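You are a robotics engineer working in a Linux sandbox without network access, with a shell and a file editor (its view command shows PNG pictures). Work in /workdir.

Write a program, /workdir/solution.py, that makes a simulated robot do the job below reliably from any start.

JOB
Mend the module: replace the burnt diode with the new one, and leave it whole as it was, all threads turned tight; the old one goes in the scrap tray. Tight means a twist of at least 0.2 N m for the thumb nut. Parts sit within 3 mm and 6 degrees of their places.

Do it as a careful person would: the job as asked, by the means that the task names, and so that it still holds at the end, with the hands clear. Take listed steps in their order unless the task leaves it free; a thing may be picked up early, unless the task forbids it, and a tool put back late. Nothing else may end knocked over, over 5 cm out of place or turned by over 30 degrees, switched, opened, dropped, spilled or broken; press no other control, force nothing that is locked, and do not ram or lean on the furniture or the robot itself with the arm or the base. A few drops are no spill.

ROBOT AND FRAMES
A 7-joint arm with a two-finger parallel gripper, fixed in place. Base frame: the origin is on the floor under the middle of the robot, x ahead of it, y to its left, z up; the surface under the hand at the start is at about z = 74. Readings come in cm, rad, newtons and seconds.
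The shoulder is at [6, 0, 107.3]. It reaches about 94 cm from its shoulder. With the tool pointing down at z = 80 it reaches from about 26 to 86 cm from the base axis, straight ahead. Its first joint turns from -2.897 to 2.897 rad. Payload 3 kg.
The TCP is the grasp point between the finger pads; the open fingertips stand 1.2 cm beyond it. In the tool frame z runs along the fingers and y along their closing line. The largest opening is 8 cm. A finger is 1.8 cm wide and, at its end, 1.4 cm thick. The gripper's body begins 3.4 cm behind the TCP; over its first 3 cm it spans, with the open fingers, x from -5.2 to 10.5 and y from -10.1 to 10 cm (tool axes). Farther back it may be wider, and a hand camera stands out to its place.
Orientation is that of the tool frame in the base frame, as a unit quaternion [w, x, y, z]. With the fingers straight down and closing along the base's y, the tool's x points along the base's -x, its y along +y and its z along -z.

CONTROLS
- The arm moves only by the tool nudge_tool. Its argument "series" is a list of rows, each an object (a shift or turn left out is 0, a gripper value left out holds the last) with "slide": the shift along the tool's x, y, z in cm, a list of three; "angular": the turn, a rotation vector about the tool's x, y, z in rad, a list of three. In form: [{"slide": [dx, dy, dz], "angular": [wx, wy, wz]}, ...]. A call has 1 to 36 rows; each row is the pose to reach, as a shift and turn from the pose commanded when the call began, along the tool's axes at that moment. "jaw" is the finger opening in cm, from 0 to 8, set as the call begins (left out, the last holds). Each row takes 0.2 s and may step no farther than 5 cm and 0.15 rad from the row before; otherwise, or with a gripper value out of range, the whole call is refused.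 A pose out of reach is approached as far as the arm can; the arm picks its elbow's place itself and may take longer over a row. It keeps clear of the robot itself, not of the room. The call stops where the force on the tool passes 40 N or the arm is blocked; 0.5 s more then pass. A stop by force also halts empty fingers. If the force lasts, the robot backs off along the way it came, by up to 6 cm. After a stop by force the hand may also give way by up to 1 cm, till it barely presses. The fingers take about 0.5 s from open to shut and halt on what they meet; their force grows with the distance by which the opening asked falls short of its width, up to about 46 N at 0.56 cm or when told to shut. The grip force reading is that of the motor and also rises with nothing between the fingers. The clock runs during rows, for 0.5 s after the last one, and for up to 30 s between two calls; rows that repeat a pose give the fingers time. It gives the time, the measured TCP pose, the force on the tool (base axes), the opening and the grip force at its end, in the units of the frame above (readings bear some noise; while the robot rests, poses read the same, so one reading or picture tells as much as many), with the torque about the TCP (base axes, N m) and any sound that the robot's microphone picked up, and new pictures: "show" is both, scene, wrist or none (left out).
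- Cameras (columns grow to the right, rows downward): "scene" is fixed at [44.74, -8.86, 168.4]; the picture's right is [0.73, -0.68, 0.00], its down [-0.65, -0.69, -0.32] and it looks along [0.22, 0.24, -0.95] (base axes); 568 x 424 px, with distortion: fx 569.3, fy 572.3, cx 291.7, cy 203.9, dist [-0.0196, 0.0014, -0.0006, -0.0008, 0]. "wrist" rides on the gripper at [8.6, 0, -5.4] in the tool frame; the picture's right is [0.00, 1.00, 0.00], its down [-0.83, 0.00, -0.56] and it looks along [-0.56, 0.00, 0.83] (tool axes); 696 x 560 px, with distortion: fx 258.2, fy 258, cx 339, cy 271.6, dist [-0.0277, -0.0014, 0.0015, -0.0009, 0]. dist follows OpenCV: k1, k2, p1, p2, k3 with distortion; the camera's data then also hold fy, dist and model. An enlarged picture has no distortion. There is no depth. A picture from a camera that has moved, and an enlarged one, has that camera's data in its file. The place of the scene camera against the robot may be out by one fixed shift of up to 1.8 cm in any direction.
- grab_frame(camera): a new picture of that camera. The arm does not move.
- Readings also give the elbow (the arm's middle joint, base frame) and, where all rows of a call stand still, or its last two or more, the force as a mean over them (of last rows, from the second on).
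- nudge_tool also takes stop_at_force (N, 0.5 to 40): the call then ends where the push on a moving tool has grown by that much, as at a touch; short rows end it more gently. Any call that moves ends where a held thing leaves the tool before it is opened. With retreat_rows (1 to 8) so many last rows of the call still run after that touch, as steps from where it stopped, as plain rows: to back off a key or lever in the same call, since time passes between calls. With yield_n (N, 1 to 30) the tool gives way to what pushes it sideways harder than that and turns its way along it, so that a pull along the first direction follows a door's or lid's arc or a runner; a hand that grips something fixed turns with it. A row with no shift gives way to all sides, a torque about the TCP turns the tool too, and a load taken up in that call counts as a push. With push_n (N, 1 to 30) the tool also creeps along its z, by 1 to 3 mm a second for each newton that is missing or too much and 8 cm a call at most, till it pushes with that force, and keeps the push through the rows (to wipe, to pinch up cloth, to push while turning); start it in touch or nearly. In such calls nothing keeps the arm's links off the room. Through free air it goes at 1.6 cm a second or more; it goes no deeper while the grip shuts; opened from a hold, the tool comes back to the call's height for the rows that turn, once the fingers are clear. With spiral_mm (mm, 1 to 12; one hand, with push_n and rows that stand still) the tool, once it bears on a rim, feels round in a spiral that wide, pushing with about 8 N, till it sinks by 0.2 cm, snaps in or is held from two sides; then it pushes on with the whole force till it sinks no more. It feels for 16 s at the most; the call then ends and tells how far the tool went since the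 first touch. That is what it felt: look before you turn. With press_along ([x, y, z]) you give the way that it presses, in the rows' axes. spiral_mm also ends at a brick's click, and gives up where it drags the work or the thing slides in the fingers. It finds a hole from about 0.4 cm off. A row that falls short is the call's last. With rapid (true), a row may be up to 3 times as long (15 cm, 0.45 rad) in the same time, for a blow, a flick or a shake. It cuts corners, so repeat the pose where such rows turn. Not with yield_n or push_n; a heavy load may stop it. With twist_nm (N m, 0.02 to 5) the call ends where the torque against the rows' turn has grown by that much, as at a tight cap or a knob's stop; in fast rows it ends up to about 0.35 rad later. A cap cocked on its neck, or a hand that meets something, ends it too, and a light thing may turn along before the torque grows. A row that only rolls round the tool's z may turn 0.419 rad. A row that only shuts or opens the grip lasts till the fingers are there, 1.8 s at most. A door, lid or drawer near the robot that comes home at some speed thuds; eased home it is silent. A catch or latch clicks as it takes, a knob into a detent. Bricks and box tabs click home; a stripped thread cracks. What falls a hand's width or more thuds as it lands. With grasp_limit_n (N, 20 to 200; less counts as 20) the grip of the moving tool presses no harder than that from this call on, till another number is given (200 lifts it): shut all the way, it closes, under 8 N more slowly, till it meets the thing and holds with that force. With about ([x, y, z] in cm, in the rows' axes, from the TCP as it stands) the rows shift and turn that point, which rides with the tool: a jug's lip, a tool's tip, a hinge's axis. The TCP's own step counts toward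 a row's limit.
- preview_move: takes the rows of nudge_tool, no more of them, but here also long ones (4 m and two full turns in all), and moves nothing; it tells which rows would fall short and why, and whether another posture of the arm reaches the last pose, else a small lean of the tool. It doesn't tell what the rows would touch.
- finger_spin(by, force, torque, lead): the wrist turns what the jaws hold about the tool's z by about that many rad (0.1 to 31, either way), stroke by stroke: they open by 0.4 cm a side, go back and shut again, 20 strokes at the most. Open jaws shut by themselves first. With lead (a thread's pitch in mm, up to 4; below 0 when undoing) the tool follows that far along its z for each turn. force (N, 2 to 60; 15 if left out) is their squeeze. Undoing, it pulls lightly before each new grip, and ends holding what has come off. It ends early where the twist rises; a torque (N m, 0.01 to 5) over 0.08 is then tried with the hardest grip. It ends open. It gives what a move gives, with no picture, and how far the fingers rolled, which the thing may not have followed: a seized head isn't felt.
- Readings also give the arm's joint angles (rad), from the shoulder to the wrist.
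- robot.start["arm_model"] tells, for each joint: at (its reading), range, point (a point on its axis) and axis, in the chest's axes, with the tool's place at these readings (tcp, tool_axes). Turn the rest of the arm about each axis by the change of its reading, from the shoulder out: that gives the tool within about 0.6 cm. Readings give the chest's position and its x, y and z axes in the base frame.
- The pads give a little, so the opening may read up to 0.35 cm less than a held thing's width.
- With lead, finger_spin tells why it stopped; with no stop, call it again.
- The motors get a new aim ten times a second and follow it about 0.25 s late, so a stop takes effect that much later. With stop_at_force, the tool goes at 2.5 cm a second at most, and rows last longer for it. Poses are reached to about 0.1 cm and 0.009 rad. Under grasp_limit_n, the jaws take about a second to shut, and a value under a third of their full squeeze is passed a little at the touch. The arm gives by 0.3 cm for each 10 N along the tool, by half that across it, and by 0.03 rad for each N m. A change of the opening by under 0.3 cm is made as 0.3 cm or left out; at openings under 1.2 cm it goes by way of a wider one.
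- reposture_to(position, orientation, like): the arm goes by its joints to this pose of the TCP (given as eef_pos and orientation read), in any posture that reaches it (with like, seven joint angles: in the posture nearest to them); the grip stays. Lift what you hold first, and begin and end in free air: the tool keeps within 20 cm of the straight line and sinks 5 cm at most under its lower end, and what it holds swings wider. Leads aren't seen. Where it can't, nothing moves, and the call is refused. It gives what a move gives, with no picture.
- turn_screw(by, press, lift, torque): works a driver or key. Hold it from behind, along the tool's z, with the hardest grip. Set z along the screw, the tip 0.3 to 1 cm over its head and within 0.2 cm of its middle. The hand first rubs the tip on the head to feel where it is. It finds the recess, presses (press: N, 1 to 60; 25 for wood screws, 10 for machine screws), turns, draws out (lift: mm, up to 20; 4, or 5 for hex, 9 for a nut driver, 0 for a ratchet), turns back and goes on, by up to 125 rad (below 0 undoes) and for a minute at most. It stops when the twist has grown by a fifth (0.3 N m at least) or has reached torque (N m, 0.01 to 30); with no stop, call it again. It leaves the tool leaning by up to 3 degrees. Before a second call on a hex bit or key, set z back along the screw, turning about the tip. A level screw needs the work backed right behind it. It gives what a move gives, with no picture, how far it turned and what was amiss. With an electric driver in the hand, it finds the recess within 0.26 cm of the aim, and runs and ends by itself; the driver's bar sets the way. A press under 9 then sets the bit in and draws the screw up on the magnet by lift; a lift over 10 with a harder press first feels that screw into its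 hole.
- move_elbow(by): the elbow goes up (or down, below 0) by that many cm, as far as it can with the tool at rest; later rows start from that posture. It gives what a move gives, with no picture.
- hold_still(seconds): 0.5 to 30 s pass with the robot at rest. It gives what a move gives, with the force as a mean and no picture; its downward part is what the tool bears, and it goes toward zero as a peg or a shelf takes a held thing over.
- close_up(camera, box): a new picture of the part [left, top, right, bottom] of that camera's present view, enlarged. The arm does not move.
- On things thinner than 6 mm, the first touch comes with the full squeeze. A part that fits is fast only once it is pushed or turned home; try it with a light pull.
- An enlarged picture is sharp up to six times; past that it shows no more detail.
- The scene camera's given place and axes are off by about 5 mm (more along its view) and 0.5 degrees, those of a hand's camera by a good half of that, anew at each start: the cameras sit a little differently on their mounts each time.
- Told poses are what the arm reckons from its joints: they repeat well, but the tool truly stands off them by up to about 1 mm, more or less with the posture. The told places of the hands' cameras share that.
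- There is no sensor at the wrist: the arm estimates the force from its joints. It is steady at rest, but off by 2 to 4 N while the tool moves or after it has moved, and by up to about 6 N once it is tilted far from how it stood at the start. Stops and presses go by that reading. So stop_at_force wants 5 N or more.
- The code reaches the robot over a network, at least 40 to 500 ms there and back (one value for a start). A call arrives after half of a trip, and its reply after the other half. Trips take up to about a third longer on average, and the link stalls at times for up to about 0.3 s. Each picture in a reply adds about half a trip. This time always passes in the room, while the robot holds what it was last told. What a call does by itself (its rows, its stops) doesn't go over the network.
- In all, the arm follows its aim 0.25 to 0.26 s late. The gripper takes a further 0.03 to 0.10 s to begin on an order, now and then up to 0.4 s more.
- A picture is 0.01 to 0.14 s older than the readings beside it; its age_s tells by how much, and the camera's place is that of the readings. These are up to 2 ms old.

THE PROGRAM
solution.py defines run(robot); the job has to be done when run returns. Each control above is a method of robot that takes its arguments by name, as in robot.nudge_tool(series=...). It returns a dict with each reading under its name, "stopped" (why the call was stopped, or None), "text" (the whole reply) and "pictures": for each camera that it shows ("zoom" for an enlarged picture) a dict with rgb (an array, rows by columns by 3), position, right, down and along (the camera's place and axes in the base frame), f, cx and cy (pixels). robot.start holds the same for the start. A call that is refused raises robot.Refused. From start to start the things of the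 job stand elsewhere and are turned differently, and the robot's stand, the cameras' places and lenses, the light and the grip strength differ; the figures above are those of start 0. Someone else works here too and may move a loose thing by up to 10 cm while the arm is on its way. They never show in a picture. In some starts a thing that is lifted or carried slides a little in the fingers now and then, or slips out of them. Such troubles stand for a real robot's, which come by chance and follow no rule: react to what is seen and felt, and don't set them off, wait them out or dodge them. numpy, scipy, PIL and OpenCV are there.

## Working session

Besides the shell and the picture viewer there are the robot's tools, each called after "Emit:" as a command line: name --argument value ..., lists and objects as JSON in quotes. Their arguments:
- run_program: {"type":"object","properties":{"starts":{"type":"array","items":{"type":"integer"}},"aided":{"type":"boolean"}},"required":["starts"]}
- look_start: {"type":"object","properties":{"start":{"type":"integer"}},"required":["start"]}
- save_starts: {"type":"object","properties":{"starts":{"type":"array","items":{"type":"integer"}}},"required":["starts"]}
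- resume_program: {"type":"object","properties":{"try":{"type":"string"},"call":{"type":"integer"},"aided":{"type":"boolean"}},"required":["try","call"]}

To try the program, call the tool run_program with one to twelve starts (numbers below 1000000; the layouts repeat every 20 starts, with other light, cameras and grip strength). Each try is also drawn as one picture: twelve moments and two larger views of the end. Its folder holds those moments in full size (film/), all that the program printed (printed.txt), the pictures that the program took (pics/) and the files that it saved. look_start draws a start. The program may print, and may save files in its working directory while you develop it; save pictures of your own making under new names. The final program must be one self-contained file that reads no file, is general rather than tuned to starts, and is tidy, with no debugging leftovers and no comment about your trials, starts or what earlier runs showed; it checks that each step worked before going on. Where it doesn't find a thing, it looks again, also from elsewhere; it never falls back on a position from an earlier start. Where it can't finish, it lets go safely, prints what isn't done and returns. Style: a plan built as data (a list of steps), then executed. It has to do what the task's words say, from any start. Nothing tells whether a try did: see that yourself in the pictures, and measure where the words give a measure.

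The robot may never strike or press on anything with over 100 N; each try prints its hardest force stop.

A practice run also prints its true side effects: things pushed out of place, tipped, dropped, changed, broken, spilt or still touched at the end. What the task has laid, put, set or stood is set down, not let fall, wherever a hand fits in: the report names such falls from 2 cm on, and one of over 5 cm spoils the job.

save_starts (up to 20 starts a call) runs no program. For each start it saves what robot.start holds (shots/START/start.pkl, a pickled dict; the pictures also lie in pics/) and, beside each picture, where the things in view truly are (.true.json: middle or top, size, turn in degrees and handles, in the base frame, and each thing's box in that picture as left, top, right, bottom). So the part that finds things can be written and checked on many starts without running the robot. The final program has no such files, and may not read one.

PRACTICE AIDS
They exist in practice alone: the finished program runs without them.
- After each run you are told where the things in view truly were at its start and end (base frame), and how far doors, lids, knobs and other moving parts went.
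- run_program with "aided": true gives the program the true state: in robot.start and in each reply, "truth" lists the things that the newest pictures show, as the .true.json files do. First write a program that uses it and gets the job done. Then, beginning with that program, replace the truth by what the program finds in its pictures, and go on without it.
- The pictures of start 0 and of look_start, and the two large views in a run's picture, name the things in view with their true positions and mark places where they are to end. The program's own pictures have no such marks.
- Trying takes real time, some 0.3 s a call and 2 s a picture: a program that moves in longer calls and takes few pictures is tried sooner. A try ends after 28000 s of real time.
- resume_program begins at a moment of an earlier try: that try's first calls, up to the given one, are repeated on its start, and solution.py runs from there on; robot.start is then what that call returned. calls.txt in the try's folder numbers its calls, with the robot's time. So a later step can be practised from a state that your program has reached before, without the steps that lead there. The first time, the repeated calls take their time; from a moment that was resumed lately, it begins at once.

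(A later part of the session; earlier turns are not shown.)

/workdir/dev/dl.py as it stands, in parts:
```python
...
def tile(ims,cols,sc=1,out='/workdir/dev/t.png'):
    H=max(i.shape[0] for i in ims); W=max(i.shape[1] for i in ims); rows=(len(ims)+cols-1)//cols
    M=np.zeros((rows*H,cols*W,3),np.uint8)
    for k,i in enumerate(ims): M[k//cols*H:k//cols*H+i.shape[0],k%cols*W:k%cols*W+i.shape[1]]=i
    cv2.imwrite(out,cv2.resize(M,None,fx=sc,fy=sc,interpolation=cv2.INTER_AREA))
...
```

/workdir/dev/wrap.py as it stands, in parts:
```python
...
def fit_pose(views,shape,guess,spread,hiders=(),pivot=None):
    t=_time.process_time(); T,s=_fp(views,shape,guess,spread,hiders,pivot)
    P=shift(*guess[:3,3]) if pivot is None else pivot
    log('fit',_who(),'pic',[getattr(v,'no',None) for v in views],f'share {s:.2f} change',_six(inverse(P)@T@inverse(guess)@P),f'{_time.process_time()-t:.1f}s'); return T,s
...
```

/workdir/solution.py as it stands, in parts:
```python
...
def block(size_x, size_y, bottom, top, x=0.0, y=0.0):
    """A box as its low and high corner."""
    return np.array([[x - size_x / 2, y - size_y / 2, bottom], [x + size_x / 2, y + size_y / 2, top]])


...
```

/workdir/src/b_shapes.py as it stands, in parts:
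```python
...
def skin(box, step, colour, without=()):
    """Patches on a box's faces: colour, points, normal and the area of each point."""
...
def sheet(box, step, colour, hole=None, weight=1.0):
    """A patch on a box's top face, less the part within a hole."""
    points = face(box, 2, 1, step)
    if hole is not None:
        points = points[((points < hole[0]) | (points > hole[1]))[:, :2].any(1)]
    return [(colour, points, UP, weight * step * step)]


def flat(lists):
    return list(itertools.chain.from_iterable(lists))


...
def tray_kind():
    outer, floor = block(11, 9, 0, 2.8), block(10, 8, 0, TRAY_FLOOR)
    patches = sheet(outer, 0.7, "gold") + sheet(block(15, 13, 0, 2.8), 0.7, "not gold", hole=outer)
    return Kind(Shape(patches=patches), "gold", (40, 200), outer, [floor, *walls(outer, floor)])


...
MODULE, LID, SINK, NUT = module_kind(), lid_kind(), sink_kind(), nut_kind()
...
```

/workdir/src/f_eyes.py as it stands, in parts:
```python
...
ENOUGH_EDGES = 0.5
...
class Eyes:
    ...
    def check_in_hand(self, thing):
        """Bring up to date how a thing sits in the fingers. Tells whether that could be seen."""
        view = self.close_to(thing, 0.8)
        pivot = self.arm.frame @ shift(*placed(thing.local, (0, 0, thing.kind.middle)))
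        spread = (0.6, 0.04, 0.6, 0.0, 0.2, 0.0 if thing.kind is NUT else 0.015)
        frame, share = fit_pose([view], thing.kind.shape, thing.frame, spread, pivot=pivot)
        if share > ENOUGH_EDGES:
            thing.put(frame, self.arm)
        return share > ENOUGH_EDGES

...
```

```bash
cd /workdir/dev && seq 1 19 | OMP_NUM_THREADS=1 xargs -P 2 -I{} sh -c 'timeout 250 python fake.py {} > /tmp/fk{}.txt 2>&1'; for i in $(seq 1 19); do echo "== $i"; cut -c1-400 /tmp/fk$i.txt | tail -6; done
```

```text
== 1
470s plug in the new diode:   trouble: the new diode does not go home
516s plug in the new diode:   trouble: the new diode does not go home
562s plug in the new diode:   trouble: the new diode does not go home
574s plug in the new diode: Not done: plug in the new diode; put the heat sink back; put the lid back; screw the second thumb nut on tight; screw the first thumb nut on tight
578s plug in the new diode: END cpu 25s
seed 1 [('lid', np.float64(25.24), np.float64(1.57)), ('heat sink', np.float64(29.38), np.float64(0.0)), ('new', np.float64(6.37), np.float64(1.05)), {}] []
== 2
764s screw the first thumb nut on: The module is mended.
767s screw the first thumb nut on: END cpu 19s
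seed 2 OK []
== 3
732s screw the first thumb nut on: The module is mended.
735s screw the first thumb nut on: END cpu 19s
seed 3 OK []
== 4
481s plug in the new diode:   trouble: the new diode does not go home
527s plug in the new diode:   trouble: the new diode does not go home
572s plug in the new diode:   trouble: the new diode does not go home
583s plug in the new diode: Not done: plug in the new diode; put the heat sink back; put the lid back; screw the second thumb nut on tight; screw the first thumb nut on tight
587s plug in the new diode: END cpu 25s
seed 4 [('lid', np.float64(29.97), np.float64(0.0)), ('heat sink', np.float64(28.71), np.float64(0.0)), ('new', np.float64(6.66), np.float64(0.52)), {}] []
== 5
760s screw the first thumb nut on: The module is mended.
764s screw the first thumb nut on: END cpu 20s
seed 5 OK []
== 6
757s screw the first thumb nut on: The module is mended.
760s screw the first thumb nut on: END cpu 20s
seed 6 OK []
== 7
385s plug in the new diode:   trouble: the fingers can't get at the new diode
390s plug in the new diode:   trouble: the fingers can't get at the new diode
395s plug in the new diode:   trouble: the fingers can't get at the new diode
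398s plug in the new diode: Not done: plug in the new diode; put the heat sink back; put the lid back; screw the second thumb nut on tight; screw the first thumb nut on tight
401s plug in the new diode: END cpu 14s
seed 7 [('lid', np.float64(18.19), np.float64(0.0)), ('heat sink', np.float64(24.03), np.float64(1.57)), ('new', np.float64(36.43), np.float64(1.97)), {}] []
== 8
345s put the burnt diode in the s:   trouble: the tray has moved
759s screw the first thumb nut on: The module is mended.
762s screw the first thumb nut on: END cpu 22s
seed 8 OK []
== 9
431s plug in the new diode:   trouble: the new diode does not go home
476s plug in the new diode:   trouble: the new diode does not go home
521s plug in the new diode:   trouble: the new diode does not go home
534s plug in the new diode: Not done: plug in the new diode; put the heat sink back; put the lid back; screw the second thumb nut on tight; screw the first thumb nut on tight
538s plug in the new diode: END cpu 23s
seed 9 [('lid', np.float64(30.46), np.float64(0.0)), ('heat sink', np.float64(26.51), np.float64(1.57)), ('new', np.float64(6.25), np.float64(1.57)), {}] []
== 10
485s plug in the new diode:   trouble: the new diode does not go home
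530s plug in the new diode:   trouble: the new diode does not go home
574s plug in the new diode:   trouble: the new diode does not go home
586s plug in the new diode: Not done: plug in the new diode; put the heat sink back; put the lid back; screw the second thumb nut on tight; screw the first thumb nut on tight
590s plug in the new diode: END cpu 26s
seed 10 [('lid', np.float64(29.56), np.float64(0.0)), ('heat sink', np.float64(29.79), np.float64(0.0)), ('new', np.float64(7.77), np.float64(0.52)), {}] []
== 11
410s plug in the new diode:   trouble: the new diode does not go home
455s plug in the new diode:   trouble: the new diode does not go home
844s screw the first thumb nut on: The module is mended.
847s screw the first thumb nut on: END cpu 27s
seed 11 OK []
== 12
452s plug in the new diode:   trouble: the new diode is not to be seen
515s plug in the new diode:   trouble: the new diode is not to be seen
570s plug in the new diode:   trouble: the new diode is not to be seen
574s plug in the new diode: Not done: plug in the new diode; put the heat sink back; put the lid back; screw the second thumb nut on tight; screw the first thumb nut on tight
576s plug in the new diode: END cpu 44s
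seed 12 [('lid', np.float64(25.24), np.float64(1.57)), ('heat sink', np.float64(28.28), np.float64(0.0)), ('new', np.float64(4.7), np.float64(1.88)), {}] []
== 13
346s put the burnt diode in the s:   trouble: the tray has moved
764s screw the first thumb nut on: The module is mended.
768s screw the first thumb nut on: END cpu 21s
seed 13 OK []
== 14
428s plug in the new diode:   trouble: the new diode does not go home
472s plug in the new diode:   trouble: the new diode does not go home
517s plug in the new diode:   trouble: the new diode does not go home
529s plug in the new diode: Not done: plug in the new diode; put the heat sink back; put the lid back; screw the second thumb nut on tight; screw the first thumb nut on tight
533s plug in the new diode: END cpu 22s
seed 14 [('lid', np.float64(29.05), np.float64(0.0)), ('heat sink', np.float64(37.68), np.float64(0.0)), ('new', np.float64(7.33), np.float64(0.52)), {}] []
== 15
372s put the burnt diode in the s:   trouble: the tray has moved
469s plug in the new diode:   trouble: the new diode does not go home
514s plug in the new diode:   trouble: the new diode does not go home
908s screw the first thumb nut on: The module is mended.
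912s screw the first thumb nut on: END cpu 31s
seed 15 OK []
== 16
450s plug in the new diode:   trouble: the new diode does not go home
494s plug in the new diode:   trouble: the new diode does not go home
537s plug in the new diode:   trouble: the new diode does not go home
548s plug in the new diode: Not done: plug in the new diode; put the heat sink back; put the lid back; screw the second thumb nut on tight; screw the first thumb nut on tight
552s plug in the new diode: END cpu 23s
seed 16 [('lid', np.float64(29.97), np.float64(0.0)), ('heat sink', np.float64(28.71), np.float64(0.0)), ('new', np.float64(6.24), np.float64(0.52)), {}] []
== 17
385s plug in the new diode:   trouble: the new diode does not go home
436s plug in the new diode:   trouble: the new diode does not go home
485s plug in the new diode:   trouble: the new diode does not go home
890s screw the first thumb nut on: The module is mended.
894s screw the first thumb nut on: END cpu 28s
seed 17 OK []
== 18
443s plug in the new diode:   trouble: the new diode does not go home
489s plug in the new diode:   trouble: the new diode does not go home
535s plug in the new diode:   trouble: the new diode does not go home
925s screw the first thumb nut on: The module is mended.
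929s screw the first thumb nut on: END cpu 31s
seed 18 OK []
== 19
448s plug in the new diode:   trouble: the new diode does not go home
491s plug in the new diode:   trouble: the new diode does not go home
535s plug in the new diode:   trouble: the new diode does not go home
546s plug in the new diode: Not done: plug in the new diode; put the heat sink back; put the lid back; screw the second thumb nut on tight; screw the first thumb nut on tight
549s plug in the new diode: END cpu 22s
seed 19 [('lid', np.float64(25.24), np.float64(1.57)), ('heat sink', np.float64(33.75), np.float64(1.57)), ('new', np.float64(6.33), np.float64(0.52)), {}] []
```

```bash
cd /workdir/dev && sed -n '/plug in the new/,/does not go home/p' fk/1/log.txt | head -60 | cut -c1-230; echo; grep -n -B8 "tray has moved" fk/8/log.txt | cut -c1-230
```

```text
[ 396.4 #178] >>>> plug in the new diode
[ 399.8 #179]      nudge_ _send<follow<travel 13 {'jaw': 8.0} [33.3 59.3 86. ] F [] w 8.0 0 q7 -1.25
[ 399.8 #180] fit inspect<over_seat<fit pic [46] share 0.94 change [0.   0.   0.   0.   0.   0.01] 0.1s
[ 399.8 #180]   put module inspect<over_seat<fit  [ 33.3   59.3   74.     0.     0.   -42.93] err [ 0. -0.  0.] yaw 0.1 tilt 0
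[ 403.6 #181]      nudge_ _send<follow<travel 15 {'jaw': 5.1} [ 0.9 63.3 80.6] F [] w 5.1 0 q7 -0.25
[ 403.6 #182] fit check<pick<bring pic [47] share 0.98 change [-0.   -0.    0.    0.    0.    0.16] 0.0s
[ 403.6 #182]   put new diode check<pick<bring  [  0.9   63.29  74.     0.     0.   -70.87] err [ 0.   -0.01  0.  ] yaw 0.1 tilt 0
[ 404.6 #183]      nudge_ _send<follow<travel 1 {'jaw': 3.1} [ 0.9 63.3 80.6] F [] w 3.1 0 q7 -0.25
[ 408.4 #184]      nudge_ _send<follow<feel_down 15 {'stop_at_force': 6.0} [ 0.9 63.3 76.6] F [] w 3.1 0 q7 -0.25
[ 409.6 #185]      nudge_ _send<follow<settle 2 {} [ 0.9 63.3 76.6] F [] w 3.1 0 q7 -0.25
[ 410.8 #186]      nudge_ _send<set_jaw<grip 2 {'jaw': 0} [ 0.9 63.3 76.6] F [] w 1.13 0 q7 -0.25
[ 410.8 #186]   put new diode grip<pick<bring hand [  0.9   63.3   74.    -0.     0.   -70.87] err [-0.  0.  0.] yaw 0.1 tilt 0
[ 412.8 #187]      nudge_ _send<follow<move 6 {} [ 0.9 63.3 78.6] F [] w 1.13 0 q7 -0.25
[ 417.6 #188]      nudge_ _send<follow<travel 20 {} [33.3 59.3 83.7] F [] w 1.13 0 q7 -1.25
[ 417.6 #189] fit check_in_hand<hover<bring pic [48] share 0.83 change [-0.35 -0.    0.19  0.   -1.9  -0.01] 0.0s
[ 417.6 #189]   put new diode check_in_hand<hover<bring hand [ 33.    59.58  80.91   0.71   1.81 -42.92] err [-0.26  0.24 -0.19] yaw 0.0 tilt 0
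[ 417.6 #190] fit confirm_module<over_seat<fit pic [49] share 0.97 change [ 0.   -0.    0.    0.    0.   -0.01] 0.1s
[ 418.8 #191]      nudge_ _send<follow<settle 2 {} [33.53 59.09 83.7 ] F [] w 1.13 0 q7 -1.25
[ 422.0 #192]      nudge_ _send<follow<feel_down 22 {'stop_at_force': 6.0} [33.53 59.09 78.8 ] F [] w 1.13 0 q7 -1.24 stopped: force
[ 423.0 #193]      nudge_ _send<follow<feel_down 11 {'stop_at_force': 6.0} [33.53 59.09 78.8 ] F [] w 1.13 0 q7 -1.24 stopped: force
[ 423.8 #194]      nudge_ press_down<fit<attempt 10 {'push_n': 24, 'spiral_mm': 3, 'press_along': [-0.033102883451604746, 3.302550148761782e-06, 0.9994519493683939]} [33.53 59.09 78.8 ] F [] w 1.13 0 q7 -1.24 stopped: sank
[ 423.8 #194] >>>>   trouble: the new diode does not go home
[ 574.2 #287] >>>> Not done: plug in the new diode; put the heat sink back; put the lid back; screw the second thumb nut on tight; screw the first thumb nut on tight
[ 577.8 #288]      nudge_ _send<follow<travel 14 {'jaw': 8.0} [23.32 43.68 99.  ] F [] w 8.0 0 q7 -0.17
[ 577.8 #288] mounting [-0.09  0.08  0.05  0.04  0.04  0.05] {'scene': array([190., 190., 185.], dtype=float32), 'wrist': array([180., 180., 175.])}
[ 577.8 #288] >>>> END cpu 25s

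196-[ 336.8 #141]      nudge_ _send<set_jaw<grip 2 {'jaw': 0} [29.54 51.63 77.7 ] F [] w 1.13 0 q7 -1.09
197-[ 336.8 #141]   put burnt diode grip<pick<bring hand [ 29.54  51.63  75.1    0.     0.   127.91] err [0. 0. 0.] yaw -0.1 tilt 0
198-[ 340.2 #142]      nudge_ _send<follow<move 13 {} [29.54 51.63 84.1 ] F [] w 1.13 0 q7 -1.09
199-[ 344.6 #143]      nudge_ _send<follow<travel 18 {} [52.31 35.19 82.  ] F [] w 1.13 0 q7 -0.79
200-[ 344.6 #144] fit check_in_hand<hover<bring pic [31] share 0.99 change [ 0.06  0.02 -0.03  0.   -0.04 -0.32] 0.0s
201-[ 344.6 #144]   put burnt diode check_in_hand<hover<bring hand [52.28 35.14 79.43  0.03 -0.03 82.54] err [-0.02 -0.05  0.03] yaw 0.2 tilt 0
202-[ 344.6 #145]    colours spot_large<scrap<attempt [32] 0.87 [ 54.    32.93  74.     0.     0.   -52.48]
203-[ 344.6 #145]   put scrap tray spot_large<scrap<attempt  [ 54.    32.93  74.     0.     0.   -52.48] err [-0.02 -0.13  0.  ] yaw -0.5 tilt 0
204:[ 344.6 #145] >>>>   trouble: the tray has moved
```

```bash
cd /workdir && python - <<'E'
import re
p='src/f_eyes.py'; s=open(p).read()
old=s[s.index("        spread = (0.6, 0.04, 0.6, 0.0, 0.2"):s.index("        if share > ENOUGH_EDGES:\n            thing.put(frame, self.arm)")]
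new='''        spread = np.array([0.6, 0.1, 0.6, 0.0, 0.2, 0.0 if thing.kind is NUT else 0.04])
        fits = [fit_pose([view], thing.kind.shape, thing.frame, size * spread, pivot=pivot) for size in (0.12, 0.4, 1)]
        best = max(share for _, share in fits)
        frame, share = next(fit for fit in fits if fit[1] > best - 0.08)
'''
s=s.replace(old,new); open(p,'w').write(s)
E
grep -n "tray" dev/fk/8/log.txt | head; grep -n "tray" dev/fk/13/log.txt | head -5; grep -n "trouble\|put new\|FAULT\|!!!!" dev/fk/12/log.txt | head -20 | cut -c1-200
```

```text
25:[  22.0 #18]   put scrap tray spot_large<map_table<survey  [ 52.31  35.19  74.     0.     0.   -52.78] err [-1.71  2.12  0.  ] yaw -0.8 tilt 0
30:[  22.0 #18] >>>> find the scrap tray
189:[ 324.4 #135] >>>> put the burnt diode in the scrap tray
203:[ 344.6 #145]   put scrap tray spot_large<scrap<attempt  [ 54.    32.93  74.     0.     0.   -52.48] err [-0.02 -0.13  0.  ] yaw -0.5 tilt 0
204:[ 344.6 #145] >>>>   trouble: the tray has moved
254:[ 380.6 #168]   put scrap tray spot_large<scrap<attempt  [ 53.95  32.9   74.     0.     0.   -52.05] err [-0.06 -0.16  0.  ] yaw -0.0 tilt 0
24:[  21.4 #18]   put scrap tray spot_large<map_table<survey  [ 56.43  35.68  74.     0.     0.   -48.75] err [-1.7   1.95  0.  ] yaw -0.7 tilt 0
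29:[  21.4 #18] >>>> find the scrap tray
184:[ 326.4 #135] >>>> put the burnt diode in the scrap tray
198:[ 346.0 #145]   put scrap tray spot_large<scrap<attempt  [ 58.05  33.53  74.     0.     0.   -48.38] err [-0.08 -0.2   0.  ] yaw -0.4 tilt 0
199:[ 346.0 #145] >>>>   trouble: the tray has moved
49:[  32.2 #25]   put new diode _identify<find<locate  [  80.3    40.91   74.     -0.     -0.   -144.04] err [-0.    0.01  0.  ] yaw -0.0 tilt 0
211:[ 361.6 #154]   put new diode check<pick<bring  [  80.3    40.9    74.     -0.     -0.   -143.97] err [-0. -0.  0.] yaw 0.0 tilt 0
216:[ 368.8 #158]   put new diode grip<pick<bring hand [  80.29   40.9    74.     -0.      0.   -143.97] err [-0.01  0.   -0.  ] yaw 0.0 tilt 0
220:[ 377.4 #161]   put new diode check_in_hand<hover<set_down hand [ 69.88  30.48  77.48  -0.05 -11.62  -0.8 ] err [ 0.02 -0.   -0.14] yaw 0.1 tilt 0
223:[ 380.0 #163]   put new diode check_in_hand<hover<set_down hand [ 69.81  31.87  77.52  -2.44  -9.15 -30.67] err [-0.01  0.   -0.24] yaw 0.3 tilt 12
224:[ 380.0 #163] >>>>   trouble: the new diode can't be set down as it is held
227:[ 382.0 #165]   put new diode check_in_hand<recover<attempt hand [ 69.9   31.82  79.42  -3.26 -12.37 -30.5 ] err [ 0.01 -0.01 -0.36] yaw 0.4 tilt 12
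230:[ 389.0 #167]   put new diode recover<attempt<carry_out  [ 57.85  27.68  75.92  -0.73 -90.    -0.73] err [-5.5   3.1  -0.53] yaw -114.3 tilt 0
360:[ 452.4 #211] >>>>   trouble: the new diode is not to be seen
488:[ 514.8 #256] >>>>   trouble: the new diode is not to be seen
606:[ 570.4 #297] >>>>   trouble: the new diode is not to be seen
```

```bash
cd /workdir && sed -n 18,32p dev/fk/8/log.txt | cut -c1-200; sed -n 205,232p dev/fk/12/log.txt | cut -c1-220; python - <<'E'
import pickle,cv2,sys
sys.path.insert(0,'dev')
from dl import *
P=pickle.load(open('dev/fk/8/pics.pkl','rb'))
tile([cv2.imdecode(P[i],1) for i in (5,7,9,11)],2,0.7)
E
```

```text
[  22.0 #17]      nudge_ _send<follow<travel 17 {'jaw': 8.0} [31.1  49.51 86.  ] F [] w 8.0 0 q7 -1.13
[  22.0 #18]   put module survey<survey<attempt  [ 31.2   49.5   74.     0.     0.   -52.11] err [ 0. -0.  0.] yaw -0.1 tilt 0
[  22.0 #18]    colours map_table<survey<survey [5, 7, 9, 11] 0.38 [ 59.11  59.68  74.     0.     0.   -54.08]
[  22.0 #18]   put leaflet map_table<survey<survey  [ 59.11  59.68  74.     0.     0.   -54.08] err [-0.57 -0.19  0.  ] yaw 0.4 tilt 0
[  22.0 #18]    colours spot_large<map_table<survey [5] 0.71 [ 54.15  32.7   74.     0.     0.   -51.22]
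[  22.0 #18]    colours spot_large<map_table<survey [7] 0.64 [51.61 35.13 74.    0.    0.   35.64]
[  22.0 #18]    colours spot_large<map_table<survey [11] 0.76 [ 52.31  35.19  74.     0.     0.   -52.78]
[  22.0 #18]   put scrap tray spot_large<map_table<survey  [ 52.31  35.19  74.     0.     0.   -52.78] err [-1.71  2.12  0.  ] yaw -0.8 tilt 0
[  22.0 #18]    colours spot_large<map_table<survey [7] 0.97 [ 19.12  69.28  74.     0.     0.   -52.31]
[  22.0 #18]    colours spot_large<map_table<survey [9] 0.94 [ 19.08  69.18  74.     0.     0.   -50.54]
[  22.0 #18]    colours spot_large<map_table<survey [11] 0.99 [ 18.91  69.11  74.     0.     0.   -52.23]
[  22.0 #18]   put holder spot_large<map_table<survey  [ 18.91  69.11  74.     0.     0.   -52.23] err [-0.1  -0.06  0.  ] yaw -0.2 tilt 0
[  22.0 #18] >>>> find the scrap tray
[  22.0 #18] >>>> find the new diode
[  25.8 #19]      nudge_ _send<follow<travel 15 {'jaw': 8.0} [37.6  68.59 92.  ] F [] w 8.0 0 q7 0.5
[ 354.8 #150] >>>> plug in the new diode
[ 358.2 #151]      nudge_ _send<follow<travel 13 {'jaw': 8.0} [62.   24.61 86.  ] F [] w 8.0 0 q7 -1.14
[ 358.2 #152] fit inspect<over_seat<fit pic [34] share 0.94 change [-0.   -0.    0.    0.    0.    0.01] 0.1s
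[ 358.2 #152]   put module inspect<over_seat<fit  [ 62.    24.6   74.    -0.    -0.   -90.93] err [-0.  0.  0.] yaw 0.1 tilt 0
[ 361.6 #153]      nudge_ _send<follow<travel 13 {'jaw': 5.1} [80.07 40.75 80.55] F [] w 5.1 0 q7 -0.15
[ 361.6 #154] fit check<pick<bring pic [35] share 1.00 change [-0.   -0.01  0.    0.    0.    0.08] 0.0s
[ 361.6 #154]   put new diode check<pick<bring  [  80.3    40.9    74.     -0.     -0.   -143.97] err [-0. -0.  0.] yaw 0.0 tilt 0
[ 362.6 #155]      nudge_ _send<follow<travel 1 {'jaw': 3.1} [80.07 40.74 80.55] F [] w 3.1 0 q7 -0.15
[ 366.4 #156]      nudge_ _send<follow<feel_down 15 {'stop_at_force': 6.0} [80.07 40.74 76.55] F [] w 3.1 0 q7 -0.15
[ 367.6 #157]      nudge_ _send<follow<settle 2 {} [80.07 40.74 76.55] F [] w 3.1 0 q7 -0.15
[ 368.8 #158]      nudge_ _send<set_jaw<grip 2 {'jaw': 0} [80.07 40.74 76.55] F [] w 1.13 0 q7 -0.15
[ 368.8 #158]   put new diode grip<pick<bring hand [  80.29   40.9    74.     -0.      0.   -143.97] err [-0.01  0.   -0.  ] yaw 0.0 tilt 0
[ 371.2 #159]      nudge_ _send<follow<move 8 {} [80.07 40.74 79.78] F [] w 1.13 0 q7 -0.15
[ 377.4 #160]      nudge_ _send<follow<travel 27 {} [69.87 30.48 80.15] F [] w 1.13 0 q7 -2.71
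[ 377.4 #161] fit check_in_hand<hover<set_down pic [36] share 0.96 change [-0.02  0.01  0.17  0.   11.62 -0.14] 0.0s
[ 377.4 #161]   put new diode check_in_hand<hover<set_down hand [ 69.88  30.48  77.48  -0.05 -11.62  -0.8 ] err [ 0.02 -0.   -0.14] yaw 0.1 tilt 0
[ 380.0 #162]      nudge_ _send<follow<travel 9 {} [70.07 31.71 80.22] F [] w 1.13 0 q7 -2.23
[ 380.0 #163] fit check_in_hand<hover<set_down pic [37] share 0.85 change [-0.   -0.    0.13 -0.    9.35 -0.21] 0.0s
[ 380.0 #163]   put new diode check_in_hand<hover<set_down hand [ 69.81  31.87  77.52  -2.44  -9.15 -30.67] err [-0.01  0.   -0.24] yaw 0.3 tilt 12
[ 380.0 #163] >>>>   trouble: the new diode can't be set down as it is held
[ 382.0 #164]      nudge_ _send<follow<move 6 {} [70.07 31.71 82.22] F [] w 1.13 0 q7 -2.22
[ 382.0 #165] fit check_in_hand<recover<attempt pic [38] share 0.97 change [ 0.07  0.    0.1  -0.    3.29 -0.14] 0.0s
[ 382.0 #165]   put new diode check_in_hand<recover<attempt hand [ 69.9   31.82  79.42  -3.26 -12.37 -30.5 ] err [ 0.01 -0.01 -0.36] yaw 0.4 tilt 12
[ 386.4 #166]      nudge_ _send<follow<travel 18 {} [55.16 27.72 80.31] F [] w 1.13 0 q7 -2.04
[ 389.0 #167]      nudge_ _send<follow<feel_down 17 {'stop_at_force': 6.0} [55.16 27.72 76.73] F [] w 1.13 0 q7 -1.96 stopped: force
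[ 389.0 #167]   put new diode recover<attempt<carry_out  [ 57.85  27.68  75.92  -0.73 -90.    -0.73] err [-5.5   3.1  -0.53] yaw -114.3 tilt 0
[ 390.2 #168]      nudge_ _send<set_jaw<let_go 2 {'jaw': 3.1} [55.16 27.72 76.73] F [] w 3.1 0 q7 -1.96
[ 392.4 #169]      nudge_ _send<follow<move 7 {} [55.16 27.72 80.73] F [] w 3.1 0 q7 -2.05
```

View /workdir/dev/t.png

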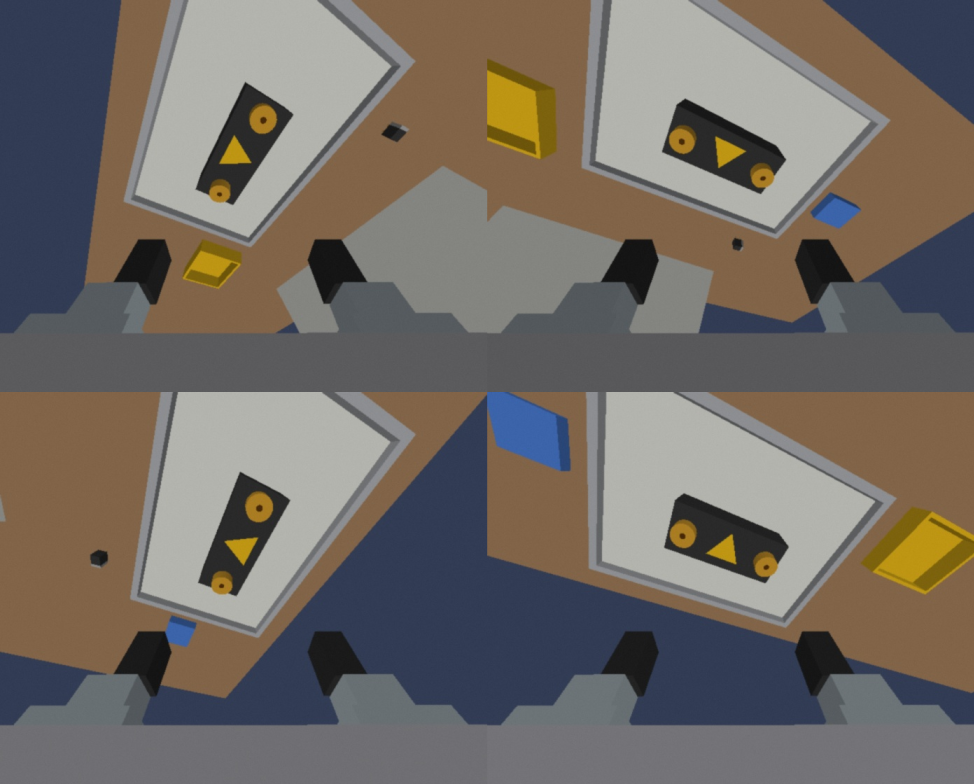

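```bash
cd /workdir && python - <<'E'
p='src/b_shapes.py'; s=open(p).read()
s=s.replace('''    patches = sheet(outer, 0.7, "gold") + sheet(block(15, 13, 0, 2.8), 0.7, "not gold", hole=outer)
''','''    patches = skin(outer, 0.7, "gold") + flat(sheet(block(15, 13, 0, z), 0.7, "not gold", outer, 0.3) for z in (0, 2.8))
''')
open(p,'w').write(s)
E
cd dev; seq 1 19 | OMP_NUM_THREADS=1 xargs -P 2 -I{} sh -c 'timeout 250 python fake.py {} > /tmp/fk{}.txt 2>&1'; for i in $(seq 1 19); do grep -v "END\|mended" /tmp/fk$i.txt | cut -c1-300 | tail -4; grep "put scrap" fk/$i/log.txt | head -1 | cut -c100-; done; cd ..; cat src/*.py dev/wrap.py > solution.py
```

```text
seed 1 OK []
47] err [0.06 0.03 0.  ] yaw -0.5 tilt 0
seed 2 OK []
4 ] err [-0.13 -0.19  0.  ] yaw -0.4 tilt 0
seed 3 OK []
24] err [-0.03  0.01  0.  ] yaw -0.2 tilt 0
23s survey the table:   trouble: the box does not look as a closed box should
seed 4 OK []
53] err [-0.1   0.06  0.  ] yaw 0.5 tilt 0
seed 5 OK []
87] err [-0.16 -0.01  0.  ] yaw 0.1 tilt 0
seed 6 OK []
63] err [ 0.06 -0.09  0.  ] yaw -0.6 tilt 0
365s plug in the new diode:   trouble: the fingers can't get at the new diode
370s plug in the new diode:   trouble: the fingers can't get at the new diode
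373s plug in the new diode: Not done: plug in the new diode; put the heat sink back; put the lid back; screw the second thumb nut on tight; screw the first thumb nut on tight
seed 7 [('lid', np.float64(18.19), np.float64(0.0)), ('heat sink', np.float64(24.01), np.float64(1.57)), ('new', np.float64(36.43), np.float64(1.97)), {}] []
29] err [0.11 0.03 0.  ] yaw -0.3 tilt 0
seed 8 OK []
11] err [-0.2  -0.11  0.  ] yaw -2.1 tilt 0
seed 9 OK []
66] err [-0.21  0.17  0.  ] yaw 0.3 tilt 0
23s survey the table:   trouble: the box does not look as a closed box should
seed 10 OK []
96] err [0.09 0.15 0.  ] yaw 1.0 tilt 0
seed 11 OK []
65] err [-0.07 -0.13  0.  ] yaw 0.3 tilt 0
seed 12 OK []
61] err [-0.14  0.    0.  ] yaw 0.4 tilt 0
seed 13 OK []
47] err [0.16 0.02 0.  ] yaw 0.5 tilt 0
seed 14 OK []
7 ] err [-0.03 -0.13  0.  ] yaw -0.7 tilt 0
23s survey the table:   trouble: the box does not look as a closed box should
seed 15 OK []
43] err [-0.04 -0.11  0.  ] yaw -0.4 tilt 0
seed 16 OK []
41] err [-0.16 -0.1   0.  ] yaw -1.4 tilt 0
seed 17 OK []
03] err [-0.13 -0.18  0.  ] yaw -0.0 tilt 0
418s plug in the new diode:   trouble: the new diode does not go home
seed 18 OK []
84] err [0.13 0.04 0.  ] yaw 0.2 tilt 0
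22s survey the table:   trouble: the box does not look as a closed box should
seed 19 OK []
4 ] err [0.04 0.08 0.  ] yaw 0.6 tilt 0
```

Emit:
run_program --starts '[0,1,2,3,4,5,6,7,8,9,10,12]' --aided true

```text
start 0: the program ran to its end; ended at 932 s after 422 calls; force stops 0; side effects: none; picture: runs/009_start0/film.png
truly, at the start (base frame, cm): upturned module middle [63.1, 10.0, 77.1], turned -84.0 degrees; diode box lid middle [63.1, 10.0, 77.8], turned -84.0 degrees; diode middle [70.5, 41.1, 75.3], turned -135.0 degrees; thumb nut middle [62.6, 14.9, 80.1], turned -84.0 degrees; thumb nut middle [63.7, 5.0, 80.1], turned -84.0 degrees; scrap tray top [63.8, -17.2, 74.4], turned -90.0 degrees; scrap tray middle [63.8, -17.2, 75.4], turned -90.0 degrees
truly, at the end (base frame, cm): upturned module middle [62.6, 10.1, 77.1], turned -83.0 degrees; diode box lid middle [62.6, 10.1, 77.8], turned -83.0 degrees; thumb nut middle [62.0, 15.1, 80.1], turned 17.0 degrees; thumb nut middle [63.2, 5.2, 80.1], turned 81.0 degrees; burnt diode middle [62.7, -16.7, 75.0], turned -135.0 degrees; scrap tray top [63.8, -17.2, 74.4], turned -90.0 degrees; scrap tray middle [63.8, -17.2, 75.4], turned -90.0 degrees; diode holder middle [65.8, 32.8, 74.8], turned -90.0 degrees
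629s screw the second thumb nut o:   trouble: the second nut missed its stud
928s screw the first thumb nut on: The module is mended.
932s screw the first thumb nut on: END cpu 19s

start 1: the program ran to its end; ended at 831 s after 407 calls; force stops 0; side effects: none; picture: runs/009_start1/film.png
truly, at the start (base frame, cm): upturned module middle [33.3, 59.3, 77.1], turned -43.0 degrees; diode box lid middle [33.3, 59.3, 77.8], turned -43.0 degrees; diode middle [0.9, 63.3, 75.3], turned -71.0 degrees; thumb nut middle [29.6, 62.7, 80.1], turned -43.0 degrees; thumb nut middle [36.9, 55.9, 80.1], turned -43.0 degrees; scrap tray top [50.2, 40.0, 74.4], turned -45.0 degrees
truly, at the end (base frame, cm): upturned module middle [33.2, 59.6, 77.1], turned -43.0 degrees; diode box lid middle [33.2, 59.6, 77.8], turned -43.0 degrees; thumb nut middle [29.6, 63.0, 80.1], turned 104.0 degrees; thumb nut middle [36.9, 56.1, 80.1], turned 127.0 degrees; burnt diode middle [50.3, 39.8, 75.7], turned -91.0 degrees; scrap tray top [50.2, 40.0, 74.4], turned -45.0 degrees; scrap tray middle [50.2, 40.0, 75.4], turned -45.0 degrees; diode holder middle [16.2, 76.8, 74.8], turned -45.0 degrees; leaflet middle [47.6, 80.4, 87.3], turned -41.0 degrees
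541s screw the second thumb nut o:   trouble: the second nut missed its stud
828s screw the first thumb nut on: The module is mended.
831s screw the first thumb nut on: END cpu 16s

start 2: the program ran to its end; ended at 960 s after 409 calls; force stops 0; side effects: none; picture: runs/009_start2/film.png
truly, at the start (base frame, cm): upturned module middle [36.6, 55.3, 77.1], turned -49.0 degrees; diode box lid middle [36.6, 55.3, 77.8], turned -49.0 degrees; diode middle [17.4, 71.7, 75.3], turned -33.0 degrees; thumb nut middle [33.3, 59.0, 80.1], turned -49.0 degrees; thumb nut middle [39.9, 51.5, 80.1], turned -49.0 degrees; scrap tray top [57.3, 40.0, 74.4], turned -45.0 degrees
truly, at the end (base frame, cm): upturned module middle [36.3, 54.8, 77.1], turned -49.0 degrees; diode box lid middle [36.2, 54.8, 77.8], turned -48.0 degrees; thumb nut middle [33.0, 58.5, 80.1], turned 169.0 degrees; thumb nut middle [39.6, 51.0, 80.1], turned 97.0 degrees; burnt diode middle [58.7, 39.9, 75.0], turned -91.0 degrees; scrap tray top [57.3, 40.1, 74.4], turned -45.0 degrees; scrap tray middle [57.3, 40.1, 75.4], turned -45.0 degrees; diode holder middle [23.3, 76.8, 74.8], turned -45.0 degrees
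612s screw the second thumb nut o:   trouble: the second nut missed its stud
956s screw the first thumb nut on: The module is mended.
960s screw the first thumb nut on: END cpu 18s

start 3: the program ran to its end; ended at 846 s after 394 calls; force stops 0; side effects: none; picture: runs/009_start3/film.png
truly, at the start (base frame, cm): upturned module middle [38.8, 43.2, 77.1], turned -45.0 degrees; diode box lid middle [38.8, 43.2, 77.8], turned -45.0 degrees; diode middle [29.7, 72.5, 75.3], turned 159.0 degrees; thumb nut middle [35.2, 46.7, 80.1], turned -45.0 degrees; thumb nut middle [42.3, 39.7, 80.1], turned -45.0 degrees; scrap tray top [60.8, 29.4, 74.4], turned -45.0 degrees; scrap tray middle [60.8, 29.4, 75.4], turned -45.0 degrees
truly, at the end (base frame, cm): upturned module middle [38.6, 43.5, 77.1], turned -44.0 degrees; diode box lid middle [38.7, 43.5, 77.8], turned -44.0 degrees; thumb nut middle [35.1, 47.0, 80.1], turned 119.0 degrees; thumb nut middle [42.2, 40.0, 80.1], turned 111.0 degrees; burnt diode middle [61.0, 29.2, 75.7], turned -88.0 degrees; scrap tray top [60.8, 29.5, 74.4], turned -45.0 degrees; scrap tray middle [60.8, 29.5, 75.4], turned -45.0 degrees; diode holder middle [26.8, 66.2, 74.8], turned -45.0 degrees
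540s screw the second thumb nut o:   trouble: the second nut missed its stud
843s screw the first thumb nut on: The module is mended.
846s screw the first thumb nut on: END cpu 15s

start 4: the program ran to its end; ended at 1018 s after 445 calls; force stops 0; side effects: none; picture: runs/009_start4/film.png
truly, at the start (base frame, cm): upturned module middle [36.4, 58.4, 77.1], turned -45.0 degrees; diode box lid middle [36.4, 58.4, 77.8], turned -45.0 degrees; diode middle [20.8, 83.5, 75.3], turned -160.0 degrees; thumb nut middle [32.9, 61.9, 80.1], turned -45.0 degrees; thumb nut middle [40.0, 54.9, 80.1], turned -45.0 degrees; scrap tray top [60.8, 43.6, 74.4], turned -45.0 degrees
truly, at the end (base frame, cm): upturned module middle [36.2, 58.3, 77.1], turned -45.0 degrees; heat sink middle [12.9, 73.1, 74.6], turned -45.0 degrees; diode box lid middle [47.9, 36.1, 75.6], turned -134.0 degrees; diode middle [34.3, 60.2, 76.5], turned -45.0 degrees; diode middle [28.9, 65.3, 75.2], turned -165.0 degrees; diode middle [38.2, 56.4, 76.5], turned -45.0 degrees; thumb nut middle [24.7, 61.5, 75.3], turned 65.0 degrees; thumb nut middle [41.6, 49.0, 75.3], turned -110.0 degrees; burnt diode middle [60.3, 43.8, 75.0], turned -136.0 degrees; scrap tray top [60.9, 43.6, 74.4], turned -45.0 degrees; diode holder middle [26.9, 80.3, 74.8], turned -45.0 degrees
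656s plug in the new diode:   trouble: no grip on the new diode suits its place
775s plug in the new diode:   trouble: no grip on the new diode suits its place
894s plug in the new diode:   trouble: no grip on the new diode suits its place
1010s plug in the new diode:   trouble: no grip on the new diode suits its place
1014s plug in the new diode: Not done: plug in the new diode; put the heat sink back; put the lid back; screw the second thumb nut on tight; screw the first thumb nut on tight
1018s plug in the new diode: END cpu 29s

start 5: the program ran to its end; ended at 904 s after 483 calls; force stops 0; side effects: none; picture: runs/009_start5/film.png
truly, at the start (base frame, cm): upturned module middle [37.8, 57.7, 77.1], turned -33.0 degrees; diode box lid middle [37.8, 57.7, 77.8], turned -33.0 degrees; diode middle [30.3, 81.1, 75.3], turned 117.0 degrees; thumb nut middle [33.6, 60.5, 80.1], turned -33.0 degrees; thumb nut middle [42.0, 55.0, 80.1], turned -33.0 degrees; scrap tray top [57.3, 40.0, 74.4], turned -45.0 degrees
truly, at the end (base frame, cm): upturned module middle [37.9, 57.9, 77.1], turned -33.0 degrees; diode box lid middle [37.9, 58.0, 77.8], turned -33.0 degrees; thumb nut middle [33.8, 60.7, 80.1], turned 108.0 degrees; thumb nut middle [42.1, 55.2, 80.1], turned 163.0 degrees; burnt diode middle [57.8, 40.1, 75.0], turned -88.0 degrees; scrap tray top [57.4, 40.1, 74.4], turned -45.0 degrees; scrap tray middle [57.4, 40.1, 75.4], turned -45.0 degrees; diode holder middle [23.3, 76.8, 74.8], turned -45.0 degrees
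24s survey the table:   trouble: the box does not look as a closed box should
614s screw the second thumb nut o:   trouble: the second nut missed its stud
901s screw the first thumb nut on: The module is mended.
904s screw the first thumb nut on: END cpu 24s

start 6: the program ran to its end; ended at 850 s after 449 calls; force stops 0; side effects: none; picture: runs/009_start6/film.png
truly, at the start (base frame, cm): upturned module middle [43.0, 57.3, 77.1], turned -47.0 degrees; diode box lid middle [43.0, 57.3, 77.8], turned -47.0 degrees; diode middle [24.2, 80.4, 75.3], turned 157.0 degrees; thumb nut middle [39.5, 61.0, 80.1], turned -47.0 degrees; thumb nut middle [46.4, 53.7, 80.1], turned -47.0 degrees; scrap tray top [64.3, 40.0, 74.4], turned -45.0 degrees
truly, at the end (base frame, cm): upturned module middle [42.8, 57.2, 77.1], turned -47.0 degrees; heat sink middle [30.9, 45.9, 74.6], turned -47.0 degrees; diode box lid middle [51.7, 32.7, 75.6], turned -137.0 degrees; diode middle [40.9, 59.1, 76.5], turned -47.0 degrees; diode middle [38.7, 53.2, 75.2], turned -47.0 degrees; diode middle [44.6, 55.2, 76.5], turned -47.0 degrees; thumb nut middle [31.4, 60.7, 75.3], turned -42.0 degrees; thumb nut middle [47.9, 47.5, 75.3], turned 18.0 degrees; burnt diode middle [63.1, 40.2, 75.0], turned -106.0 degrees; scrap tray top [64.4, 40.1, 74.4], turned -45.0 degrees; scrap tray middle [64.4, 40.1, 75.4], turned -45.0 degrees; diode holder middle [30.4, 76.8, 74.8], turned -45.0 degrees
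538s plug in the new diode:   trouble: no grip on the new diode suits its place
640s plug in the new diode:   trouble: no grip on the new diode suits its place
738s plug in the new diode:   trouble: no grip on the new diode suits its place
843s plug in the new diode:   trouble: no grip on the new diode suits its place
846s plug in the new diode: Not done: plug in the new diode; put the heat sink back; put the lid back; screw the second thumb nut on tight; screw the first thumb nut on tight
850s plug in the new diode: END cpu 29s

start 7: the program ran to its end; ended at 449 s after 194 calls; force stops 0; side effects: none; picture: runs/009_start7/film.png
truly, at the start (base frame, cm): upturned module middle [61.2, 19.4, 77.1], turned -92.0 degrees; diode box lid middle [61.2, 19.4, 77.8], turned -92.0 degrees; diode middle [78.2, 51.6, 75.3], turned -159.0 degrees; thumb nut middle [61.3, 24.4, 80.1], turned -92.0 degrees; thumb nut middle [61.0, 14.4, 80.1], turned -92.0 degrees; scrap tray top [63.8, -7.2, 74.4], turned -90.0 degrees; diode holder middle [65.8, 42.8, 74.8], turned -90.0 degrees
truly, at the end (base frame, cm): upturned module middle [61.2, 19.4, 77.1], turned -92.0 degrees; heat sink middle [44.7, 19.9, 74.6], turned -92.0 degrees; diode box lid middle [50.1, -4.4, 75.6], turned 178.0 degrees; diode middle [61.3, 22.1, 76.5], turned -92.0 degrees; diode middle [78.2, 51.6, 75.3], turned -159.0 degrees; diode middle [61.1, 16.7, 76.5], turned -92.0 degrees; thumb nut middle [56.4, 7.6, 75.3], turned -27.0 degrees; thumb nut middle [63.8, 7.3, 75.3], turned -166.0 degrees; burnt diode middle [63.9, -7.3, 75.7], turned -135.0 degrees; scrap tray top [63.8, -7.2, 74.4], turned -90.0 degrees; scrap tray middle [63.8, -7.2, 75.4], turned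 -90.0 degrees; diode holder middle [65.8, 42.8, 74.8], turned -90.0 degrees; leaflet middle [88.2, 18.0, 87.3], turned -84.0 degrees
424s plug in the new diode:   trouble: the fingers can't get at the new diode
430s plug in the new diode:   trouble: the fingers can't get at the new diode
436s plug in the new diode:   trouble: the fingers can't get at the new diode
442s plug in the new diode:   trouble: the fingers can't get at the new diode
446s plug in the new diode: Not done: plug in the new diode; put the heat sink back; put the lid back; screw the second thumb nut on tight; screw the first thumb nut on tight
449s plug in the new diode: END cpu 10s

start 8: the program ran to its end; ended at 732 s after 324 calls; force stops 0; side effects: none; picture: runs/009_start8/film.png
truly, at the start (base frame, cm): upturned module middle [31.2, 49.5, 77.1], turned -52.0 degrees; diode box lid middle [31.2, 49.5, 77.8], turned -52.0 degrees; diode middle [37.6, 68.7, 75.3], turned 134.0 degrees; thumb nut middle [28.2, 53.4, 80.1], turned -52.0 degrees; thumb nut middle [34.3, 45.5, 80.1], turned -52.0 degrees; scrap tray top [53.7, 36.5, 74.4], turned -45.0 degrees; scrap tray middle [53.7, 36.5, 75.4], turned -45.0 degrees
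truly, at the end (base frame, cm): upturned module middle [30.9, 49.2, 77.1], turned -52.0 degrees; heat sink middle [41.2, 28.8, 74.6], turned -142.0 degrees; diode box lid middle [51.1, 55.2, 75.6], turned -53.0 degrees; diode middle [29.2, 51.4, 76.5], turned -52.0 degrees; diode middle [23.6, 50.8, 75.2], turned -24.0 degrees; diode middle [32.5, 47.1, 76.5], turned -52.0 degrees; thumb nut middle [34.7, 37.0, 75.3], turned -11.0 degrees; thumb nut middle [40.8, 41.7, 75.3], turned -136.0 degrees; burnt diode middle [53.3, 36.3, 75.0], turned -91.0 degrees; scrap tray top [53.8, 36.5, 74.4], turned -45.0 degrees; scrap tray middle [53.8, 36.5, 75.4], turned -45.0 degrees; diode holder middle [19.8, 73.3, 74.8], turned -45.0 degrees
578s plug in the new diode:   trouble: no grip on the new diode suits its place
671s plug in the new diode:   trouble: the arm was held up on its way
718s plug in the new diode:   trouble: the fingers can't get at the new diode
725s plug in the new diode:   trouble: the fingers can't get at the new diode
729s plug in the new diode: Not done: plug in the new diode; put the heat sink back; put the lid back; screw the second thumb nut on tight; screw the first thumb nut on tight
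731s plug in the new diode: END cpu 27s

start 9: the program ran to its end; ended at 1013 s after 457 calls; force stops 0; side effects: none; picture: runs/009_start9/film.png
truly, at the start (base frame, cm): upturned module middle [41.7, 47.3, 77.1], turned -41.0 degrees; diode box lid middle [41.7, 47.3, 77.8], turned -41.0 degrees; diode middle [26.2, 61.3, 75.3], turned -100.0 degrees; thumb nut middle [37.9, 50.6, 80.1], turned -41.0 degrees; thumb nut middle [45.5, 44.0, 80.1], turned -41.0 degrees; scrap tray top [64.3, 33.0, 74.4], turned -45.0 degrees; scrap tray middle [64.3, 33.0, 75.4], turned -45.0 degrees
truly, at the end (base frame, cm): upturned module middle [41.8, 47.7, 77.1], turned -40.0 degrees; heat sink middle [41.8, 47.7, 78.4], turned -41.0 degrees; diode box lid middle [41.8, 47.8, 77.8], turned -41.0 degrees; thumb nut middle [31.7, 54.6, 75.3], turned -82.0 degrees; thumb nut middle [45.6, 44.5, 80.1], turned 109.0 degrees; burnt diode middle [63.5, 32.9, 75.0], turned -88.0 degrees; scrap tray top [64.4, 33.0, 74.4], turned -45.0 degrees; diode holder middle [30.4, 69.7, 74.8], turned -45.0 degrees
777s screw the first thumb nut on:   trouble: the first nut missed its stud
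849s screw the first thumb nut on:   trouble: the first nut missed its stud
921s screw the first thumb nut on:   trouble: the first nut missed its stud
991s screw the first thumb nut on:   trouble: the first nut missed its stud
1009s screw the first thumb nut on: Not done: screw the first thumb nut on tight
1013s screw the first thumb nut on: END cpu 21s

start 10: the program ran to its end; ended at 1019 s after 449 calls; force stops 0; side effects: none; picture: runs/009_start10/film.png
truly, at the start (base frame, cm): upturned module middle [68.3, 18.3, 77.1], turned -88.0 degrees; diode box lid middle [68.3, 18.3, 77.8], turned -88.0 degrees; diode middle [78.5, 46.9, 75.3], turned -4.0 degrees; thumb nut middle [68.1, 23.3, 80.1], turned -88.0 degrees; thumb nut middle [68.5, 13.3, 80.1], turned -88.0 degrees; scrap tray top [68.8, -7.2, 74.4], turned -90.0 degrees; diode holder middle [70.8, 42.8, 74.8], turned -90.0 degrees
truly, at the end (base frame, cm): upturned module middle [68.7, 18.0, 77.1], turned -87.0 degrees; diode box lid middle [68.8, 18.0, 77.8], turned -87.0 degrees; thumb nut middle [68.4, 23.0, 80.1], turned 82.0 degrees; thumb nut middle [69.0, 13.0, 80.1], turned 75.0 degrees; burnt diode middle [68.3, -6.6, 75.0], turned -137.0 degrees; scrap tray top [68.8, -7.2, 74.4], turned -90.0 degrees; scrap tray middle [68.8, -7.2, 75.4], turned -90.0 degrees; diode holder middle [70.8, 42.8, 74.8], turned -90.0 degrees; leaflet middle [95.9, 25.2, 87.3], turned -88.0 degrees
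30s survey the table:   trouble: the box does not look as a closed box should
830s screw the first thumb nut on:   trouble: the first nut missed its stud
1015s screw the first thumb nut on: The module is mended.
1019s screw the first thumb nut on: END cpu 20s

start 12: the program ran to its end; ended at 926 s after 440 calls; force stops 0; side effects: none; picture: runs/009_start12/film.png
truly, at the start (base frame, cm): upturned module middle [62.0, 24.6, 77.1], turned -91.0 degrees; diode box lid middle [62.0, 24.6, 77.8], turned -91.0 degrees; diode middle [80.3, 40.9, 75.3], turned -144.0 degrees; thumb nut middle [62.1, 29.6, 80.1], turned -91.0 degrees; thumb nut middle [61.9, 19.6, 80.1], turned -91.0 degrees; scrap tray top [68.8, -2.2, 74.4], turned -90.0 degrees
truly, at the end (base frame, cm): upturned module middle [62.1, 24.9, 77.1], turned -91.0 degrees; heat sink middle [55.7, 2.5, 74.6], turned 179.0 degrees; diode box lid middle [79.5, 15.3, 75.6], turned -91.0 degrees; diode middle [62.2, 27.6, 76.5], turned -91.0 degrees; diode middle [55.5, 23.5, 75.2], turned 89.0 degrees; diode middle [62.1, 22.2, 76.5], turned -91.0 degrees; thumb nut middle [57.5, 12.9, 75.3], turned 105.0 degrees; thumb nut middle [64.9, 14.2, 75.3], turned -37.0 degrees; burnt diode middle [68.2, -1.4, 75.0], turned -135.0 degrees; scrap tray top [68.9, -2.2, 74.4], turned -90.0 degrees; scrap tray middle [68.9, -2.2, 75.4], turned -90.0 degrees
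314s take off the lid:   trouble: the arm was held up on its way
316s take off the lid:   trouble: it slipped out of the fingers
586s plug in the new diode:   trouble: no grip on the new diode suits its place
699s plug in the new diode:   trouble: no grip on the new diode suits its place
807s plug in the new diode:   trouble: no grip on the new diode suits its place
918s plug in the new diode:   trouble: no grip on the new diode suits its place
922s plug in the new diode: Not done: plug in the new diode; put the heat sink back; put the lid back; screw the second thumb nut on tight; screw the first thumb nut on tight
926s plug in the new diode: END cpu 30s
```

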